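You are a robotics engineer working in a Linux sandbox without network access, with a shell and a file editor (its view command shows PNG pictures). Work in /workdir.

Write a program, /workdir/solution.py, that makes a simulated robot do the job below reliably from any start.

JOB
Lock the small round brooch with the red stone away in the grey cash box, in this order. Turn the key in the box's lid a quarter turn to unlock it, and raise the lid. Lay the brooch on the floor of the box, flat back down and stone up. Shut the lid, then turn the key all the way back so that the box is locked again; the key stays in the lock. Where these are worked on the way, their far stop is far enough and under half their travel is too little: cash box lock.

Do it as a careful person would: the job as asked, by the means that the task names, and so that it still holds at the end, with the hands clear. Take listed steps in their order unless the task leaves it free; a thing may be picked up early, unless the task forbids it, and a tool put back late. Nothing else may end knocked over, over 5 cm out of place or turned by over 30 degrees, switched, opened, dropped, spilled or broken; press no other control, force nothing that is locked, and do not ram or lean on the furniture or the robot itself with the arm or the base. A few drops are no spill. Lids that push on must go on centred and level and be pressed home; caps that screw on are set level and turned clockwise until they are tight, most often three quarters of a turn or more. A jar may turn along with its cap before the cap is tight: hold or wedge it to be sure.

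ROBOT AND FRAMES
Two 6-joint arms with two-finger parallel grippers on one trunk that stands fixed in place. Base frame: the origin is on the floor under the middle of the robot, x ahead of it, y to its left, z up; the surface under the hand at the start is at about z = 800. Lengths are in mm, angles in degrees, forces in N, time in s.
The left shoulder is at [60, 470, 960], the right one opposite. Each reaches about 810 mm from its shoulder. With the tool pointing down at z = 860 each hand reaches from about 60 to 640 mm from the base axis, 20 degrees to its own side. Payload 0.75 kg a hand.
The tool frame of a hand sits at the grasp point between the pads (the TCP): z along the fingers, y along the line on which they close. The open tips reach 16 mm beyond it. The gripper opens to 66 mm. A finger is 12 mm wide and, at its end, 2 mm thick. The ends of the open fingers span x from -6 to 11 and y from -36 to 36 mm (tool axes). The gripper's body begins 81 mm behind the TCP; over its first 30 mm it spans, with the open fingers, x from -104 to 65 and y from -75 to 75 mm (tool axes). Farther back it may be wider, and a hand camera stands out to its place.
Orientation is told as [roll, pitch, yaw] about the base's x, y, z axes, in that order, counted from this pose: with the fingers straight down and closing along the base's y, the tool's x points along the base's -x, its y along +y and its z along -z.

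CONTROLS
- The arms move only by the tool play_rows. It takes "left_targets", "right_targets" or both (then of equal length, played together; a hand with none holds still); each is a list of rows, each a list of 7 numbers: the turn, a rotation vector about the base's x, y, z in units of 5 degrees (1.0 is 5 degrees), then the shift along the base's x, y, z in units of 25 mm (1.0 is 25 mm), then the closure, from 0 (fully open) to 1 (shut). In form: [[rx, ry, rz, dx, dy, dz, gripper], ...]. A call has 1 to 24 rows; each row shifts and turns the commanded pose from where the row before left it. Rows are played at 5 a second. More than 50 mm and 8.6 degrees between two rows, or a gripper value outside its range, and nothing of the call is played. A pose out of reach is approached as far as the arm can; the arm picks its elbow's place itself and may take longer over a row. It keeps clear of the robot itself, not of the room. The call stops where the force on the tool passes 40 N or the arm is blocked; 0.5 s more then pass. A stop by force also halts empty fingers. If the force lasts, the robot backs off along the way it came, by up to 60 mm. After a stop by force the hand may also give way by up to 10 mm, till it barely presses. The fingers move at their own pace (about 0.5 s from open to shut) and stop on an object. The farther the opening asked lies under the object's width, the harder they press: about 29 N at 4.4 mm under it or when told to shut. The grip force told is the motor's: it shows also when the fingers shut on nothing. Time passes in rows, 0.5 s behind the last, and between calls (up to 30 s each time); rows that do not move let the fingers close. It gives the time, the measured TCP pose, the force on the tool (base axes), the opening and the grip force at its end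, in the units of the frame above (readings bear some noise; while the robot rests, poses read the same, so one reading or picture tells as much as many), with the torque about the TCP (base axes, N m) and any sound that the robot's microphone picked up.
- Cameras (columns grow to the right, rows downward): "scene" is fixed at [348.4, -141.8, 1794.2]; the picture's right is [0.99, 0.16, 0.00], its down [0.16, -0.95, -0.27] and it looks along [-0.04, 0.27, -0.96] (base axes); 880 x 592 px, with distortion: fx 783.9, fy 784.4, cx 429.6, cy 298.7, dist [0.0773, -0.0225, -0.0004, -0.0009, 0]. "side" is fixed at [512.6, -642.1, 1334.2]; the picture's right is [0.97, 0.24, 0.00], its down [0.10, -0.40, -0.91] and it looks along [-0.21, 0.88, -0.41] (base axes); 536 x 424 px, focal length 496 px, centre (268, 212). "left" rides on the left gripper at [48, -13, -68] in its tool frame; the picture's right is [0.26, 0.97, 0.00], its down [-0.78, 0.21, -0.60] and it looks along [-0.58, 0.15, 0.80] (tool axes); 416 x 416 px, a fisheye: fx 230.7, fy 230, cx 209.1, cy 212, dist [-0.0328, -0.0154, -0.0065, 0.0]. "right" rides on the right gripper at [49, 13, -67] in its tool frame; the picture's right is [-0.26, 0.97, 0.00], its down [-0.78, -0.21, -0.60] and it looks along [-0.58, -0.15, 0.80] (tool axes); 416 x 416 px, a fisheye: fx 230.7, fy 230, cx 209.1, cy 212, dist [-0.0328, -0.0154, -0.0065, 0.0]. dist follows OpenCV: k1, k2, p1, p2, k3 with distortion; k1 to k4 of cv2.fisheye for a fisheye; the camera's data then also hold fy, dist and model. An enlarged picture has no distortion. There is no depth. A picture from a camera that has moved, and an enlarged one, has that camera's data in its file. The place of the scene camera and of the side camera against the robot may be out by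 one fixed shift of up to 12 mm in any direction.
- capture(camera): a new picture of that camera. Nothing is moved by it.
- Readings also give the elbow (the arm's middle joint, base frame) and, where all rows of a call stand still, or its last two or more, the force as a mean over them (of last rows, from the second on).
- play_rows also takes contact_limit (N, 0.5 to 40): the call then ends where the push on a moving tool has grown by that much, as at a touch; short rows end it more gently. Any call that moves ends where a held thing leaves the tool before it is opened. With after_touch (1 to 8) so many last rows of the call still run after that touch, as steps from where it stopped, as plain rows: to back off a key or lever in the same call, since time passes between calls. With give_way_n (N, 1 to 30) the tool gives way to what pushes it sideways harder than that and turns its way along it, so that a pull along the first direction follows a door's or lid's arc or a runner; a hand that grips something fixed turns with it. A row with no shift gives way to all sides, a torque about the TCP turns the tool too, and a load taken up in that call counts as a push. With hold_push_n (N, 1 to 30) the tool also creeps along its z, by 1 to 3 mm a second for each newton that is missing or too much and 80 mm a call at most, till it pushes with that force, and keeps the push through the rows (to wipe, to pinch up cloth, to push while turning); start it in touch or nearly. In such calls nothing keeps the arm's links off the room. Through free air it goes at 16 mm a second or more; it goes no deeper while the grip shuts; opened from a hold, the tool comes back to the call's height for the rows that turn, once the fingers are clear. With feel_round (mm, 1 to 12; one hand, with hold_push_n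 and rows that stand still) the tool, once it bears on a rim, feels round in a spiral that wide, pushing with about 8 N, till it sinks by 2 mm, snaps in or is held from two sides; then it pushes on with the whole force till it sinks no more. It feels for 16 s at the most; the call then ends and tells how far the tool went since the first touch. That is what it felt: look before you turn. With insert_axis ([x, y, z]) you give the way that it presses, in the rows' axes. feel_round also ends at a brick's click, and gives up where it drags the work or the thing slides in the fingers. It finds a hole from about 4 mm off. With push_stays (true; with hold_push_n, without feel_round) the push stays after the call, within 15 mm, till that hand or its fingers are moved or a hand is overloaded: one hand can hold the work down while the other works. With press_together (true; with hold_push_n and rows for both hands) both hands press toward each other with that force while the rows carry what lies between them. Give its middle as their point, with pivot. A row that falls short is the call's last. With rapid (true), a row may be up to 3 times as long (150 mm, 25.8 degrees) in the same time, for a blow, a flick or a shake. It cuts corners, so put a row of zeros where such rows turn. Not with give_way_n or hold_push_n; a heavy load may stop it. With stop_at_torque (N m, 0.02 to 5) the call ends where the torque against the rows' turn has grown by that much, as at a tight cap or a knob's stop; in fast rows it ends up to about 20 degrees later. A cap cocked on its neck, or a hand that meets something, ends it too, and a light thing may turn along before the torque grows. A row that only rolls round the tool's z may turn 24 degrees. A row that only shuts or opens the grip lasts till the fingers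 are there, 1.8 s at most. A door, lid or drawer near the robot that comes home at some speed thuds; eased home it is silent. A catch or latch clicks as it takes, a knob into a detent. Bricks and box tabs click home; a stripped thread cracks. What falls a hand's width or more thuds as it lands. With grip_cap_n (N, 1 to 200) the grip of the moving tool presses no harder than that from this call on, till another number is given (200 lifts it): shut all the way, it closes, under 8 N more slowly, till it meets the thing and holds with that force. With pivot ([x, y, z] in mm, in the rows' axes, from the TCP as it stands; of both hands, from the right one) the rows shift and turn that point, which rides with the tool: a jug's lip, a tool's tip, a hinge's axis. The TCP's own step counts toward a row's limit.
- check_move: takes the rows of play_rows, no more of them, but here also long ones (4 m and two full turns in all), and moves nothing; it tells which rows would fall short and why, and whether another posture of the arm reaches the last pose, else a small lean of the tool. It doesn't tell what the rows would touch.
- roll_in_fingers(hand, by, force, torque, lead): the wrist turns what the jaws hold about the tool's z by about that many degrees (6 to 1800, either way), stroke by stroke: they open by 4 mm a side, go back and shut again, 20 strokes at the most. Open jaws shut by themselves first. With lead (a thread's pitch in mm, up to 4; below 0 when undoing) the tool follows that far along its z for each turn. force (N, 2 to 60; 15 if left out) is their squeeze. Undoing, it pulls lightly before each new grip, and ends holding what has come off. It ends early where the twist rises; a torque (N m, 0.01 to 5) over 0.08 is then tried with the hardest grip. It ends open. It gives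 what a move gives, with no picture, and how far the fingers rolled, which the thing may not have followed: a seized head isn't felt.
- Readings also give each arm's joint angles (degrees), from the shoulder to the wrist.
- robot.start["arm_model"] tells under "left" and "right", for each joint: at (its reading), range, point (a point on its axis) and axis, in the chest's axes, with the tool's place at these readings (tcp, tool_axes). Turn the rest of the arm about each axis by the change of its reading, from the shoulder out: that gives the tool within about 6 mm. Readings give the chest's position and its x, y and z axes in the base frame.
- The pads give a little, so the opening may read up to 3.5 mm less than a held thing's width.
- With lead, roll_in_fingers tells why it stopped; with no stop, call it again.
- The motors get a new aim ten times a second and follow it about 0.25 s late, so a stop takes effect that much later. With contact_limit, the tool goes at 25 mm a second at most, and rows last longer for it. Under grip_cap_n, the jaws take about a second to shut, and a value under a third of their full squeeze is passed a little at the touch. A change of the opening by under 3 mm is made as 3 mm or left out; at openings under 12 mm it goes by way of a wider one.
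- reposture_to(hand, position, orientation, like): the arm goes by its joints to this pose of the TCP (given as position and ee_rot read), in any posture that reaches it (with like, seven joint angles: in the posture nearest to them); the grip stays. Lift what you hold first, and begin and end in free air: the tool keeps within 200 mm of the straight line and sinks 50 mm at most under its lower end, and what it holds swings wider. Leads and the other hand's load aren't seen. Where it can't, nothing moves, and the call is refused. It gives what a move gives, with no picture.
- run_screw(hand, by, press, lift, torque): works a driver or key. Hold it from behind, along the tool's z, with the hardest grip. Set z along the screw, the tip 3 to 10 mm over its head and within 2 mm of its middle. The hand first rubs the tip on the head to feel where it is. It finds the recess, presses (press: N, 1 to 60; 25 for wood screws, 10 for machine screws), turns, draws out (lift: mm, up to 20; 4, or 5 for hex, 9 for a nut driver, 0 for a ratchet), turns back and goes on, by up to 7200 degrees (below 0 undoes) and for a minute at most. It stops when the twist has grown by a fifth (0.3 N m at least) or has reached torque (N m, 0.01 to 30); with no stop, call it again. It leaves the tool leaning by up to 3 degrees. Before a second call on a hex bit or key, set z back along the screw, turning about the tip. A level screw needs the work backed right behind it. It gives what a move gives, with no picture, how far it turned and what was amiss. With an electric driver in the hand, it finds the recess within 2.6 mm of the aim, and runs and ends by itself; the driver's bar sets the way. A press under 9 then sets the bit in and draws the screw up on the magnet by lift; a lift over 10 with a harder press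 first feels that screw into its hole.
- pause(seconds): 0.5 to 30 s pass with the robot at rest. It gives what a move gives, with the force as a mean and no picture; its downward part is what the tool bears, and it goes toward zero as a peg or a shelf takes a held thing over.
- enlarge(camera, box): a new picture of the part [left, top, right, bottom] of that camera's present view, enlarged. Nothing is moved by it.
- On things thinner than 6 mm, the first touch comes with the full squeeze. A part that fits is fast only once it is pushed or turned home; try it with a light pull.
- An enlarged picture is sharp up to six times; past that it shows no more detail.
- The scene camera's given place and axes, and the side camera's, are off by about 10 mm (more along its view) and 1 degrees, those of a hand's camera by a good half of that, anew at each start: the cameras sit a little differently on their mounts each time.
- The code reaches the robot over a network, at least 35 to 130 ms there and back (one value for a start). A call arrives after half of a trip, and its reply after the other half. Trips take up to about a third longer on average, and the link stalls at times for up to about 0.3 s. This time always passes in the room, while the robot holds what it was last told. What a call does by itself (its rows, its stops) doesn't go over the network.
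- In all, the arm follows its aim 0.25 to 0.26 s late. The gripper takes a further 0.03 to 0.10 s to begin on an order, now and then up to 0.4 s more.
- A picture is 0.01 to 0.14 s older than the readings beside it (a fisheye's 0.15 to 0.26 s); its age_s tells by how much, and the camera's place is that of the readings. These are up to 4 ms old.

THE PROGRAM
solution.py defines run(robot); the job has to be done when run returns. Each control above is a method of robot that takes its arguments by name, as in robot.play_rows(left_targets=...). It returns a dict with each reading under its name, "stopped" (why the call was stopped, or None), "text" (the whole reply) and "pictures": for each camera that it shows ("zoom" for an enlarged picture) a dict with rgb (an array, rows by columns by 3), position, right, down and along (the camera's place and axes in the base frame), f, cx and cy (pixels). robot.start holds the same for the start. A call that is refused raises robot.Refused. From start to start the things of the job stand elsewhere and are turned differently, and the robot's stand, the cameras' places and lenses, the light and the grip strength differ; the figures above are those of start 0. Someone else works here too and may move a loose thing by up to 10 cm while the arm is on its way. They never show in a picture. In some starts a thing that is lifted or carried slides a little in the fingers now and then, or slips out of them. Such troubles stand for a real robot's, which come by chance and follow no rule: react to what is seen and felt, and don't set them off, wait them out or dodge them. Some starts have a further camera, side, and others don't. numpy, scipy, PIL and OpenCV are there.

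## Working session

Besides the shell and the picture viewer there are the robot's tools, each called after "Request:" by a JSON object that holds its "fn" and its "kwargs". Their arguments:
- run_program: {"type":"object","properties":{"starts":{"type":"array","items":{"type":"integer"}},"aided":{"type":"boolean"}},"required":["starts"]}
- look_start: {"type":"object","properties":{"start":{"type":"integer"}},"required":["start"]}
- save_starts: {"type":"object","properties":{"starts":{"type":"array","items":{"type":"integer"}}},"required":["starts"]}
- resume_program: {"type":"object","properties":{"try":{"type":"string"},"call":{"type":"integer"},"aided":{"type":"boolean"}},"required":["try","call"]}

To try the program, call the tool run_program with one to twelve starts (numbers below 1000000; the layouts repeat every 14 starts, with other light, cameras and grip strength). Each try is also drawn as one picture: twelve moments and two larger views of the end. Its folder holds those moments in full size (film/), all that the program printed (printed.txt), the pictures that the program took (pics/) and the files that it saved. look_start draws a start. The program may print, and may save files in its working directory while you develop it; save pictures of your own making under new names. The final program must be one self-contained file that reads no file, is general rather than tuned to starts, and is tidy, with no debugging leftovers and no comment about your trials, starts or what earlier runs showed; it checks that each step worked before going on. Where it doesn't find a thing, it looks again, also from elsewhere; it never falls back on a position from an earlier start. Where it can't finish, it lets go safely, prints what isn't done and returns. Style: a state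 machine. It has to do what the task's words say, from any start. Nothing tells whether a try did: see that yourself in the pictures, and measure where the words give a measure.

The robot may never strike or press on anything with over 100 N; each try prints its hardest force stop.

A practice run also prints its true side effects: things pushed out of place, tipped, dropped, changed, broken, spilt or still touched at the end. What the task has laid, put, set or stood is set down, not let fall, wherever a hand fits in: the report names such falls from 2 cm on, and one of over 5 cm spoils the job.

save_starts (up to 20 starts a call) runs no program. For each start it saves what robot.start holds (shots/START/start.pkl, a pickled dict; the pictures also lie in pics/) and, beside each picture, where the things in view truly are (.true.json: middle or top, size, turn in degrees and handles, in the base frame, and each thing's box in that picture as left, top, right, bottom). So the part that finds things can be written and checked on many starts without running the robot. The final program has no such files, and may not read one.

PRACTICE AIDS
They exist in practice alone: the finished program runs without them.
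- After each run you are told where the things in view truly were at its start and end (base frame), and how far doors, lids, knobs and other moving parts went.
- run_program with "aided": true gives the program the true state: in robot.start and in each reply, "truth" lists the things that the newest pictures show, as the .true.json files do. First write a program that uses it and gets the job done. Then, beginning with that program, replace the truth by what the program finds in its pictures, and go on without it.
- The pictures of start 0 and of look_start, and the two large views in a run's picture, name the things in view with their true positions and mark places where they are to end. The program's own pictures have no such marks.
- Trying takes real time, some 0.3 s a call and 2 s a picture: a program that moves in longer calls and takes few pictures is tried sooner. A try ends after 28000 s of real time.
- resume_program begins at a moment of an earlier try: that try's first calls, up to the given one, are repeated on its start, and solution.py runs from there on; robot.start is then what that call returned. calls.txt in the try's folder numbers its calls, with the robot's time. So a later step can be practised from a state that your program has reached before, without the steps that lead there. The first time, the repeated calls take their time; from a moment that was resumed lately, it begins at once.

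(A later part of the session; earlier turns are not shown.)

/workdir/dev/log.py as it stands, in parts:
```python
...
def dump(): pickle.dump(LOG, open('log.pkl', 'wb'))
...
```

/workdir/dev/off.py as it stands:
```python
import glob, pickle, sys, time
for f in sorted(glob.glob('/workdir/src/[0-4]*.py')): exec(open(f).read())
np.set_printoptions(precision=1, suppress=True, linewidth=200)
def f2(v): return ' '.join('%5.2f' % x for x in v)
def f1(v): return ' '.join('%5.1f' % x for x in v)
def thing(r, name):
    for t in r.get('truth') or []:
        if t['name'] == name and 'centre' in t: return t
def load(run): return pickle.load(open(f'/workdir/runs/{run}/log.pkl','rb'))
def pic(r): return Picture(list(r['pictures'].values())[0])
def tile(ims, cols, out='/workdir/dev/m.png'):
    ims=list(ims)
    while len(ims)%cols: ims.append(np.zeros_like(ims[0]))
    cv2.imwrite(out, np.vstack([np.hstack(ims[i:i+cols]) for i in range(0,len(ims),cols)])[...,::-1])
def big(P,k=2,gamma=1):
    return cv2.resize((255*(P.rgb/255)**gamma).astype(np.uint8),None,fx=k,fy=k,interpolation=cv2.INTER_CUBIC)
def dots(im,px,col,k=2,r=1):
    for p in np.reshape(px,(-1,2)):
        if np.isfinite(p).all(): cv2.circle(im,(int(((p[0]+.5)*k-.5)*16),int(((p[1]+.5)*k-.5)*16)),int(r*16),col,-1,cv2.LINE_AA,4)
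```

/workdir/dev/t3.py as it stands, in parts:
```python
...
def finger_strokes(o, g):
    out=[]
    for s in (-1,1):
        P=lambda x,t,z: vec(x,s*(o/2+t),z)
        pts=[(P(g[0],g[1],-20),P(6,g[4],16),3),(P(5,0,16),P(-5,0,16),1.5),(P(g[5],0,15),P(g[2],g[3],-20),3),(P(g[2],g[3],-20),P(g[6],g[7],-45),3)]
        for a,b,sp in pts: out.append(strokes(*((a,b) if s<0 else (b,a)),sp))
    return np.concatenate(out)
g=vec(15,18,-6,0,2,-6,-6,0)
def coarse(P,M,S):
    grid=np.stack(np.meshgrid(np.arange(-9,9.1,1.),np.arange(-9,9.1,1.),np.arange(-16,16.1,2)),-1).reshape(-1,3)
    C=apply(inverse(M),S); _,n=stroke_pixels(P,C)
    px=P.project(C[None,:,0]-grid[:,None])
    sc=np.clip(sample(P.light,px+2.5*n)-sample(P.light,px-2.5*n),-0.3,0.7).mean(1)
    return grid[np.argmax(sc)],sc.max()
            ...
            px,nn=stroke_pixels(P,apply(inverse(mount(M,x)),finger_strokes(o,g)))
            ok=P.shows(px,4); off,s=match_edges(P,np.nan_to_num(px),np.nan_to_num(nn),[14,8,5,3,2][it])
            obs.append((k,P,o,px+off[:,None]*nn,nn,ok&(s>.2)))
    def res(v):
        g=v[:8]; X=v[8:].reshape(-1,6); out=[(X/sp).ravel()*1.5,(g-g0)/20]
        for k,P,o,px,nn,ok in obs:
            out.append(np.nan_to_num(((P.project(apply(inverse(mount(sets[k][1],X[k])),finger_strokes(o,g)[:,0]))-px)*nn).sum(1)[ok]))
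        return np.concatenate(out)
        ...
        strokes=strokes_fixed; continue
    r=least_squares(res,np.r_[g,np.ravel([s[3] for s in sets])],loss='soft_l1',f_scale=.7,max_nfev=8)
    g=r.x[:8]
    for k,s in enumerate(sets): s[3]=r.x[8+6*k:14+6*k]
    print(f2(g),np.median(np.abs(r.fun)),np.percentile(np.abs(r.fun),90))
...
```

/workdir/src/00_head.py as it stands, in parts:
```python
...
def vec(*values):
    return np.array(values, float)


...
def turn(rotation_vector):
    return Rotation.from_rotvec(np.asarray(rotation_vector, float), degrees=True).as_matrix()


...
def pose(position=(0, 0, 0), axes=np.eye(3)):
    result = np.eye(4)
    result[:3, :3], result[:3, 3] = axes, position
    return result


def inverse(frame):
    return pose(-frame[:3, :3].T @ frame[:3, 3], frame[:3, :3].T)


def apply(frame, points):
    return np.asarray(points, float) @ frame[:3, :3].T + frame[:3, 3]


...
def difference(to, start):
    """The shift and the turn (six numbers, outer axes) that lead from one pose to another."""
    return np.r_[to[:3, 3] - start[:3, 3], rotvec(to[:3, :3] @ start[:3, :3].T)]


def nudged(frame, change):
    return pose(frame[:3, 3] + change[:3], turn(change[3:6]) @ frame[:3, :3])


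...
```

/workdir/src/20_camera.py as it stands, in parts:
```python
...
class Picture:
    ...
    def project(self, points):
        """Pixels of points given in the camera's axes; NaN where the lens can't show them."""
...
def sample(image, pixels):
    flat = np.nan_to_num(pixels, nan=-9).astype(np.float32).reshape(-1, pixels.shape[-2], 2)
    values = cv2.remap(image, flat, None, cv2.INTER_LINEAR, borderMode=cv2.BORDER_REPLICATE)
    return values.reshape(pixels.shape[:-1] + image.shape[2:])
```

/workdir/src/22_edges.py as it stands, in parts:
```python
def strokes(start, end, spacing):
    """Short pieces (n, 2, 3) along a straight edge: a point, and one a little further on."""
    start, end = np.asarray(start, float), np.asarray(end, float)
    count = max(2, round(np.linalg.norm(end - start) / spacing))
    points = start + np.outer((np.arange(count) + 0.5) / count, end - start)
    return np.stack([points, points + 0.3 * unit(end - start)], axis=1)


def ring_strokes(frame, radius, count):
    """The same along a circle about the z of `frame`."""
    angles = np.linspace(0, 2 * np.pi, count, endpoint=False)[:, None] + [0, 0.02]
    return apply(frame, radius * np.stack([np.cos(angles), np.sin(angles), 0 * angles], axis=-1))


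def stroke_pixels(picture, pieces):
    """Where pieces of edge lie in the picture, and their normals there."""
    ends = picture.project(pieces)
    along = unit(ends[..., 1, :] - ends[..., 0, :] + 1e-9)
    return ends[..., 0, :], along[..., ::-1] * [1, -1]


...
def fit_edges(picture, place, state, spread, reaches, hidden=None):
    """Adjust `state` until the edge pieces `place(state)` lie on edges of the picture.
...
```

View /workdir/dev/m.png

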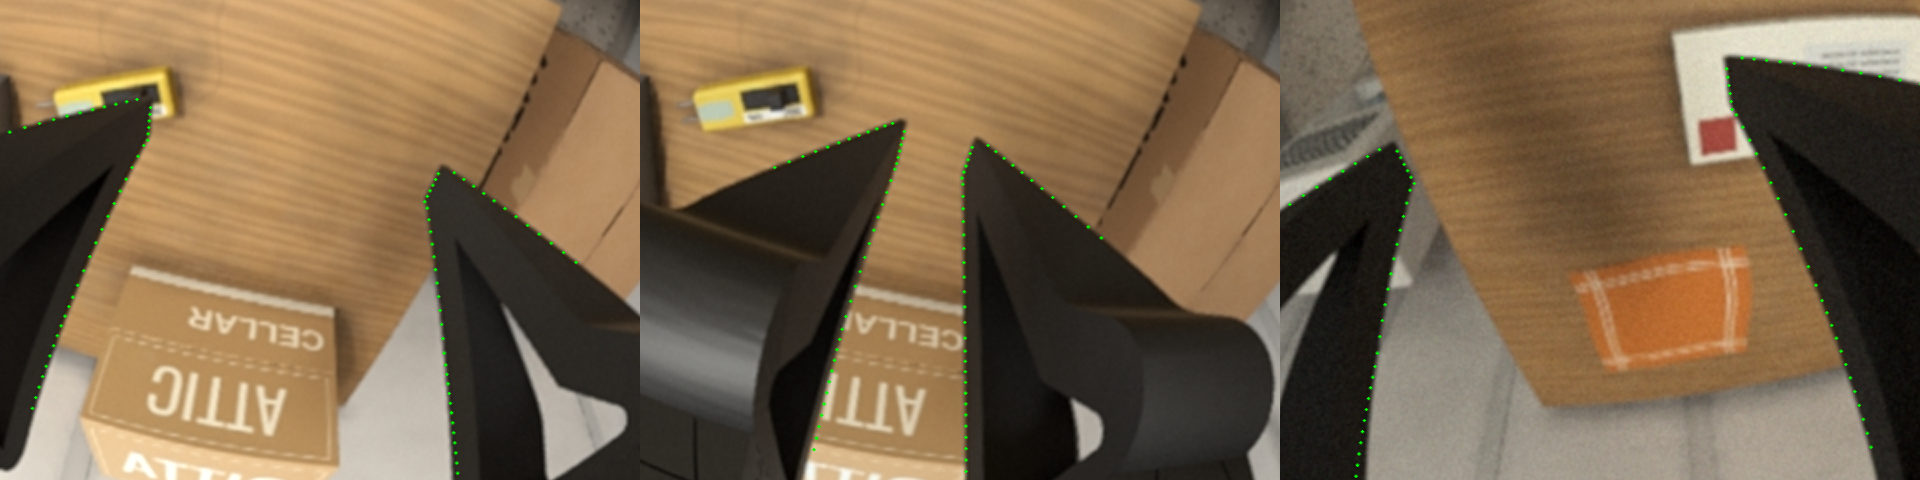

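```bash
cd /workdir && python3 - <<'E'
s=open('dev/t3.py').read()
s=s.replace("pts=[(P(g[0],g[1],-20),P(6,g[4],16),3),(P(5,0,16),P(-5,0,16),1.5),(P(g[5],0,15),P(g[2],g[3],-20),3),(P(g[2],g[3],-20),P(g[6],g[7],-45),3)]",
"pts=[(P(g[0],g[1],-20),P(g[5],g[4],16),3),(P(g[5]-.7,g[8],16),P(-g[5]+.7,g[8],16),1.5),(P(-g[5],g[8],16),P(g[2],g[3],-20),3),(P(g[2],g[3],-20),P(g[6],g[7],-48),3)]")
s=s.replace("g=vec(15,18,-6,0,2,-6,-6,0)","g=vec(12,18,-18,4,2,4.8,-28,7,0)").replace("g=v[:8]; X=v[8:]","g=v[:9]; X=v[9:]").replace("g=r.x[:8]","g=r.x[:9]").replace("8+6*k:14+6*k","9+6*k:15+6*k").replace("max_nfev=8","max_nfev=40").replace("np.arange(-16,16.1,2)","np.arange(-24,24.1,2)").replace("[14,8,5,3,2]","[14,5,3,2,2]")
open('dev/t3.py','w').write(s)
E
time python3 dev/t3.py
```

```text
12.06 18.16 -18.12  3.93  2.14  4.74 -28.18  6.74  0.11 0.15244657909397313 0.53733030715248
12.06 18.18 -18.16  3.94  2.18  4.74 -28.13  6.71  0.09 0.1487486358272687 0.4697795836189915
12.06 18.17 -18.14  3.93  2.15  4.75 -28.13  6.71  0.09 0.14605756278799528 0.46679786011744023
12.07 18.17 -18.13  3.92  2.15  4.75 -28.13  6.71  0.09 0.14677088252541537 0.4616186133533034
010_start10left  2.99 -0.21 -3.39 -0.40  0.38 -0.35 |  47.5 -11.1 -68.5 |  50.4  -8.8 -71.1
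010_start10right  7.91  4.56 11.42 -0.14  0.38 -0.19 |  46.8  12.4 -67.2 |  34.7  17.4 -60.8
010_start1left  0.67  0.67 -2.03  0.51 -0.27  0.03 |  48.6 -12.1 -68.6 |  49.5 -11.6 -70.6
010_start1right -1.49 -1.81 -19.57  0.47  0.11 -0.10 |  43.1  12.0 -61.5 |  56.2  13.9 -76.1
011_start2left -1.26  6.28 -9.98 -0.05  0.36 -0.19 |  48.6 -13.6 -68.4 |  49.2 -15.0 -80.1
011_start2right -1.98  5.75 17.25  0.01 -0.23  0.07 |  47.9  12.9 -67.3 |  34.0   7.2 -56.9
011_start4left  1.41  3.02 -1.62  0.22 -0.34 -0.23 |  46.4 -12.8 -68.4 |  45.4 -11.1 -71.5
011_start4right  0.05 -0.54  4.58  0.12  0.38  0.72 |  47.3  12.0 -67.2 |  45.0  11.5 -63.3
011_start6left  0.02  1.14 -3.37 -0.20 -0.28 -0.29 |  46.4 -12.3 -68.6 |  47.4 -12.6 -72.0
011_start6right -3.11  3.51  1.67  0.05 -0.20 -0.05 |  47.7  12.1 -67.2 |  44.8   8.1 -67.9
011_start11left -0.59  1.43  5.50 -0.13  0.56  0.19 |  46.3 -12.7 -68.6 |  41.9 -12.1 -65.1
011_start11right  2.04  2.47  7.19 -0.68 -0.04  0.12 |  47.6  11.7 -67.2 |  41.0  12.1 -62.9
real	0m18.622s
user	0m20.541s
sys	0m0.336s
```

```bash
cd /workdir && cat > src/24_fingers.py <<'E'

# ---------------------------------------------------------------- the hand in its own camera

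# Places on a finger: tool x, distance outward from the gap, tool z.
FINGER_OUTLINE = [((12.1, 18.2, -20), (4.75, 2.15, 16), 3.0), ((4, 0.1, 16), (-4, 0.1, 16), 1.3),
                  ((-4.75, 0.1, 16), (-18.1, 3.9, -20), 3.0), ((-18.1, 3.9, -20), (-28.1, 6.7, -48), 3.0)]
FINGER_WEDGE = [(x * side, out, z) for side in (-1, 1)
                for x, out, z in [(5, 0, 16), (5, 2.2, 16), (15, 25, -36), (24, 5.5, -36)]]
FINGER_ROOT = [(x * side, out, z) for side in (-1, 1)
               for x, out, z in [(24, 5.5, -36), (15, 25, -36), (16, 34, -44), (16, 36, -56), (28, 7, -56)]]


def on_finger(places, side, opening):
    return (np.array(places, float) + [0, opening / 2, 0]) * [1, side, 1]


def finger_strokes(opening):
    """The fingers' outline, directed so that the pictured normals point outward."""
    return np.concatenate([strokes(*on_finger([start, end], side, opening)[::-side], spacing)
                           for side in (-1, 1) for start, end, spacing in FINGER_OUTLINE])


def finger_mask(picture, mount, opening):
    mask = np.zeros(picture.light.shape, np.uint8)
    for side in (-1, 1):
        for part in (FINGER_WEDGE, FINGER_ROOT):
            corners = on_finger(part, side, opening)
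            points = corners[:, None, None] + np.linspace(0, 1, 9)[:, None] * (corners - corners[:, None])[:, :, None]
            pixels = picture.project(apply(inverse(mount), points.reshape(-1, 3)))
            pixels = pixels[np.isfinite(pixels[:, 0])].round().astype(np.int32)
            if len(pixels) > 2:
                cv2.fillConvexPoly(mask, cv2.convexHull(pixels), 1)
    return cv2.dilate(mask, np.ones((7, 7), np.uint8)).astype(np.float32)


def find_mount(picture, told, opening):
    """Where the camera truly sits on the hand, from the outline of the dark fingers; or None."""
    outline = apply(inverse(told), finger_strokes(opening))
    sideways = np.arange(-13, 13.1)
    shifts = np.stack(np.meshgrid(sideways, sideways, np.arange(-28, 28.1, 2)), axis=-1).reshape(-1, 3)
    normals = stroke_pixels(picture, outline[::2])[1]
    pixels = picture.project(outline[::2, 0] - shifts[:, None])
    contrast = sample(picture.light, pixels + 2.5 * normals) - sample(picture.light, pixels - 2.5 * normals)
    state = np.r_[shifts[np.argmax(np.clip(contrast, -0.3, 0.7).mean(axis=1))], 0, 0, 0]
    state, seen, found = fit_edges(picture, lambda s: apply(inverse(nudged(np.eye(4), s)), outline),
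                                   state, vec(5, 5, 10, 0.3, 0.3, 0.3), (6, 4, 3, 2))
    return told @ nudged(np.eye(4), state) if found.sum() > 0.75 * max(seen.sum(), 60) else None

E
cat > src/26_box.py <<'E'

# ---------------------------------------------------------------- the cash box

BODY = vec(-85, -125, 0), vec(85, 125, 60)
LID = vec(-85, -125, 61), vec(85, 125, 85)
TAB = vec(-95, -35, 62), vec(-85, 35, 68)
HINGE = vec(87, 0, 61)
LOCK = vec(-55, 0, 86.5)
BARREL_RADIUS, COLLAR_RADIUS = 8.0, 12.0
BOW = vec(-55, 0, 105)      # middle of the key's round grip
BOW_RADIUS, BOW_THICKNESS = 12.0, 4.0
BOX_FLOOR = 4.0
LID_OPEN = 100.0


def lid_frame(angle):
    """Takes places on the shut lid to where they are with the lid raised by `angle`."""
    rotation = turn([0, angle, 0])
    return pose(HINGE - rotation @ HINGE, rotation)


def cuboid_strokes(low, high, spacing):
    corners = np.array([[(low, high)[i >> axis & 1][axis] for axis in range(3)] for i in range(8)])
    return np.concatenate([strokes(corners[i], corners[i | 1 << axis], spacing)
                           for i in range(8) for axis in range(3) if not i >> axis & 1])


def behind(points, eye, low, high):
    """Which points a cuboid hides from the eye."""
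    way = points - eye + 1e-9
    near, far = np.sort([(low + 0.3 - eye) / way, (high - 0.3 - eye) / way], axis=0)
    return np.maximum(near.max(axis=-1), 0) < np.minimum(far.min(axis=-1), 1)


def hidden_by_box(points, eye, angle):
    to_lid = inverse(lid_frame(angle))
    on_lid = apply(to_lid, points), apply(to_lid, eye)
    return behind(points, eye, *BODY) | behind(*on_lid, *LID) | behind(*on_lid, *TAB)


def box_strokes(eye, angle):
    """The edges that show from `eye`: those of the body, and those of the lid as if it were shut."""
    body = cuboid_strokes(*BODY, 6)
    lid = np.concatenate([cuboid_strokes(*LID, 5), cuboid_strokes(*TAB, 3),
                          ring_strokes(pose(LOCK), BARREL_RADIUS, 30), ring_strokes(pose(LOCK), COLLAR_RADIUS, 20)])
    if angle < 2:
        body = body[body[:, 0, 2] < BODY[1][2]]
        lid = lid[lid[:, 0, 2] > LID[0][2]]
    return (body[~hidden_by_box(body[:, 0], eye, angle)],
            lid[~hidden_by_box(apply(lid_frame(angle), lid[:, 0]), eye, angle)])


def fit_box(picture, camera, angle, spread, hidden=None, reach=16, start=np.zeros(7)):
    """Refine the camera's pose in the box frame, and the lid's angle.

    Returns them with the number of edge pieces found and their share of those in view.
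    """
    state = start
    for reaches in ((reach, reach * 0.7, reach * 0.45), (5, 3, 2)):
        body, lid = box_strokes(nudged(camera, state)[:3, 3], angle + state[6])

        def place(s):
            return apply(inverse(nudged(camera, s)), np.concatenate([body, apply(lid_frame(angle + s[6]), lid)]))

        state, seen, found = fit_edges(picture, place, state, spread, reaches, hidden)
    return nudged(camera, state), angle + state[6], found.sum(), found.sum() / max(seen.sum(), 1)


def search_box(picture, camera, angle, spread, hidden=None, tries=12):
    """The best of several fits, begun at scattered poses round the expected one."""
    scatter = np.random.default_rng(0).normal(size=(tries, 7)) * spread
    scatter[:2] = 0
    fits = [fit_box(picture, camera, angle, spread, hidden, 18 if i else 7, start) for i, start in enumerate(scatter)]
    return max(fits, key=lambda fit: fit[2] * fit[3])

E
cat > dev/t4.py <<'E'
exec(open('dev/off.py').read())
ims=[]; D=[]
def show(P,cam,ang,mask=None,k=1.25):
    im=big(P,k)
    if mask is not None:
        c,_=cv2.findContours(cv2.resize(mask,im.shape[1::-1]).astype(np.uint8),1,2); cv2.drawContours(im,c,-1,(0,0,255))
    b,l=box_strokes(cam[:3,3],ang); dots(im,P.project(apply(inverse(cam),np.concatenate([b,apply(lid_frame(ang),l)])[:,0])),(0,255,0),k,.7)
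    return im
for run in ['010_start10','010_start1','011_start2','011_start4','011_start6','011_start11']:
    L=load(run); side=L[-2][1]['side']
    Ms=[]
    for t,r in L:
        if r.get('side')==side and t in('cal','hi','a100'):
            P=pic(r); M=find_mount(P,inverse(r['read'])@P.frame,r['opening']); Ms.append(M)
    print(run,[None if M is None else apply(inverse(M),[0,0,10]) for M in Ms])
    for t,r in L[7:-3]:
        P=pic(r); B=pose(r['box']); cam=inverse(B)@r['read']@M; mask=finger_mask(P,M,r['opening'])
        t0=time.time(); c,a,n,sh=search_box(P,cam,0,vec(8,8,8,3,3,3,.01),mask); 
        true=B@c@inverse(M); d=difference(true,r['read'])
        print('  %-7s'%t,n,'%.2f'%sh,f1(d),' q',f1(r['q']))
        D.append((run,t,P,c,mask,r,true))
        if run in sys.argv[1:]: ims.append(show(P,c,0,mask))
pickle.dump([(a,b,d,r,tr) for a,b,P,d,m,r,tr in D],open('dev/D.pkl','wb'))
tile(ims[:8],4)
E
time python3 dev/t4.py 010_start1
```

```text
010_start10 [array([-5.1, -8.2, 95.6]), array([-5.1, -7.9, 95. ]), array([-5.1, -8.1, 95.6]), array([-5.1, -8.4, 95.9]), array([-5.1, -8.1, 95.6])]
  hi      313 0.95  -0.2  -2.7   6.0  -0.6   0.8   0.8  q  46.2  31.9  60.1   0.1  62.5 136.5
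  key90   185 0.97  -0.6  -3.2   5.6  -0.5   0.2   0.9  q  46.2  40.4  53.0  -0.1  61.8 136.6
  key45   251 0.90  -2.1  -2.7   4.7  -0.4   0.6   1.0  q  46.3  40.2  53.6   0.1  61.4  91.1
  key0    283 0.90  -2.9  -0.3   3.1  -0.6   0.5   0.8  q  46.3  40.2  53.2  -0.2  61.5  46.4
  mid     189 0.93  -2.9   2.2   1.7  -0.8  -0.5   0.8  q  37.7  38.9  55.7  10.3  62.6 -25.3
  brooch  103 0.90  -4.8  -0.0   1.3  -1.5   0.2   1.1  q  69.7  44.3  60.2 -16.9  63.0  55.8
  tab     230 0.78  -6.8   0.3   4.7  -0.6   1.0   0.8  q  71.2  34.9  95.4 -88.4  65.0  36.8
  tab     264 0.79  -7.5   1.8   3.1  -0.9   0.7   0.2  q  68.8  39.2  93.7 -91.2  62.8  40.3
  a45     159 0.95  -1.5   2.7   2.3  -1.0  -0.2   0.5  q  49.6  32.5  64.5 -30.4  54.2 -38.5
010_start1 [array([  0.8,  -4.3, 103.5]), array([  0.9,  -3.8, 100.8]), array([  0.8,  -4.2, 103.2]), array([  0.8,  -4.3, 103.5]), array([  0.8,  -4.2, 103.5])]
  hi      243 0.92  -0.4  -2.0   3.8  -1.2  -0.5  -0.1  q  38.2  17.6  82.9   0.5  54.0 -52.2
  key90   224 0.93  -1.5  -1.1   2.4  -1.1  -0.9  -0.0  q  38.5  24.9  79.5  -0.3  50.6 -51.1
  key45   284 0.92  -3.0   0.4   2.1  -0.8  -0.4   0.1  q  38.5  25.1  79.0  -0.1  51.0  -6.2
  key0    295 0.90  -4.6   3.6   2.5  -0.5  -0.4   0.2  q  38.5  25.0  79.2   0.1  51.0  38.4
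  mid     206 0.97  -3.3  -0.9   0.4  -1.4  -0.7  -0.0  q  27.5  27.4  75.9  15.9  56.1 -38.8
  brooch  103 0.68  -7.6   1.6   3.9   0.9   0.6   1.3  q  52.5  25.5  94.7 -15.5  43.7  42.1
  tab     252 0.81  -8.3   7.5   7.3  -0.1   0.4   0.6  q  65.1  22.4 119.3 -98.5  61.4  50.4
  tab     250 0.74  -9.7   3.5   5.3   0.2  -0.1   1.4  q  62.3  28.3 117.4 -103.3  60.6  54.9
  a45     188 0.95  -1.2   1.0   4.8  -0.8  -1.2   0.1  q  40.3  18.1  87.9 -29.1  41.7 -43.3
011_start2 [array([  1.2, -13. , 103.2]), array([  1.1, -11.9,  99.1]), array([  1.2, -12.7, 103. ]), array([  1.3, -12.9, 103.3]), array([  1.2, -12.7, 102.9])]
  hi      315 0.95   0.3  -1.7   5.4  -1.2   1.4   2.4  q  42.4  24.1  73.1   0.3  57.5 132.1
  key90   183 0.95   0.1  -2.1   4.3  -1.1   1.1   2.4  q  42.4  31.9  67.7   0.2  55.5 132.4
  key45   233 0.85  -1.7  -1.4   4.3  -0.9   1.6   2.4  q  42.3  32.0  67.5   0.2  55.8  87.3
  key0    268 0.85  -2.2   0.7   3.1  -0.8   1.6   2.3  q  42.3  32.0  67.6   0.3  55.5  42.0
  mid     185 0.91  -2.6   3.4   1.9  -0.7   0.5   2.4  q  32.6  32.9  66.5  13.3  58.9 -32.3
  brooch  110 0.78  -4.7   2.5   2.3  -1.6   1.3   2.7  q  61.0  35.4  77.4 -15.8  52.9  48.6
  tab     230 0.76  -5.6   4.6   5.0  -1.9   1.2   2.0  q  68.3  28.4 108.1 -93.4  62.9  44.0
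  tab     257 0.76  -6.5   5.6   3.2  -2.1   0.5   1.5  q  65.8  33.5 106.2 -97.4  61.5  47.9
  a45     187 0.94   0.5   4.1   3.0  -1.5   0.7   2.4  q  45.2  25.0  78.2 -30.4  47.4 -40.1
011_start4 [array([-0.2, -6.5, 86.5]), array([ 0.3, -5.5, 82.5]), array([-0.1, -6.4, 86.5]), array([-0.1, -6.5, 86.5]), array([-0.2, -6.4, 86.6])]
  hi      214 0.89   1.7  -7.0  -0.4  -2.6   0.9   1.2  q  40.5   8.3  96.8   0.0  50.0 -49.7
  key90   148 0.94   1.5  -6.1  -1.4  -2.6   0.6   1.3  q  40.6  15.8  93.5  -0.0  45.7 -49.6
  key45   234 0.86  -0.5  -5.0  -1.7  -2.3   0.8   1.2  q  40.6  15.7  93.5  -0.2  45.5  -4.1
  key0    258 0.84  -1.7  -2.3  -1.3  -2.1   0.6   1.1  q  40.6  15.9  93.4  -0.1  45.7  41.3
  mid     185 0.96  -2.6  -4.0  -2.2  -2.2   0.8   1.6  q  28.6  17.5  91.4  16.5  50.5 -39.6
  brooch  164 0.93  -6.3  -6.1   2.0  -2.1   0.7   1.9  q  45.9  -0.2 133.5 -17.7  29.7  40.1
  tab     202 0.78  12.3   1.5  11.2  -1.3  -1.1  -0.2  q  72.0  18.3 126.9 -94.6  65.9  53.9
  tab     224 0.74   0.2  -2.9  10.7  -1.4  -1.4   0.0  q  68.8  24.5 125.8 -99.7  64.8  59.3
  a45     129 0.97   3.6  -6.1   1.2  -2.6  -0.2   0.2  q  43.4   9.5 100.5 -33.3  40.2 -36.7
011_start6 [array([ 0.5, -9.7, 94.8]), array([ 0.1, -9.2, 92.8]), array([ 0.5, -9.8, 95.4]), array([ 0.5, -9.9, 95.4]), array([ 0.4, -9.8, 95.2])]
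  hi      351 0.98   1.8   4.8  -0.1  -0.5   2.4   1.8  q  43.5  12.6  90.7   0.1  51.7 133.6
  key90   166 0.94   3.1   5.3   1.2  -0.6   3.1   2.0  q  43.4  20.2  86.5   0.7  48.3 132.8
  key45   231 0.85   2.0   6.0   0.9  -0.8   3.6   1.9  q  43.6  20.1  86.8  -0.3  48.1  88.6
  key0    270 0.86   1.0   7.8   0.4  -0.9   3.8   1.7  q  43.4  20.3  87.0  -0.1  48.1  43.5
  mid     190 0.95   0.3   7.3   0.9  -1.5   3.1   1.2  q  32.6  20.7  86.5  14.2  51.2 -34.1
  brooch  134 0.69  16.7  -8.3 -24.0  -1.2   0.3  -0.8  q  54.7  15.4 111.4 -18.6  38.1  47.9
  tab     138 0.51   9.0  20.5  -3.5   1.2  -1.8   5.1  q  73.8  22.4 119.2 -91.2  66.8  49.7
  tab     186 0.62  -9.6   1.4   7.2  -0.3  -8.1  -2.1  q  70.8  28.0 117.9 -95.8  65.2  53.7
  a45     132 0.99   4.3  16.6  -4.2  -0.6   2.2   3.1  q  46.7  13.8  94.5 -34.6  43.0 -33.9
011_start11 [array([ -1.1, -10.1,  84.2]), array([-0.8, -9.7, 82.5]), array([ -1.1, -10.1,  84.1]), array([ -1.1, -10.1,  84.3]), array([ -1.1, -10.1,  84.3])]
  hi      214 0.91   2.1  -6.6  -1.7  -3.9  -1.0   3.3  q  46.7  27.6  67.6  -0.3  59.7 -43.1
  key90   144 0.94   1.8  -6.4  -1.9  -3.6  -1.4   3.2  q  46.6  35.9  60.4  -0.1  59.0 -43.6
  key45   226 0.88  -0.4  -5.0  -0.7  -3.9  -1.1   3.1  q  46.5  35.7  61.2   0.1  57.9   1.0
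  key0    235 0.84  -1.3  -2.1  -0.9  -4.1  -1.3   2.9  q  46.6  35.9  60.6  -0.1  58.4  46.8
  mid     173 0.97  -2.2  -3.8  -3.1  -3.7  -1.3   3.5  q  37.6  35.0  62.7  11.1  59.5 -26.4
  brooch  177 0.78  -7.7  -1.5   4.4  -3.7  -2.1   2.1  q  66.6  26.5  92.3 -19.5  48.2  58.1
  tab     196 0.76   0.1   5.0  13.9  -2.9  -3.3   1.5  q  72.5  32.9  98.9 -88.2  65.8  38.9
  tab     192 0.74   5.0   5.8  15.2  -3.5  -3.0   3.4  q  70.0  37.6  97.6 -91.3  64.1  42.1
  a45     114 0.97   4.6  -4.4   3.9  -4.3  -1.2   2.1  q  50.2  28.8  70.8 -31.6  52.3 -36.4
real	0m19.227s
user	0m18.788s
sys	0m0.668s
```

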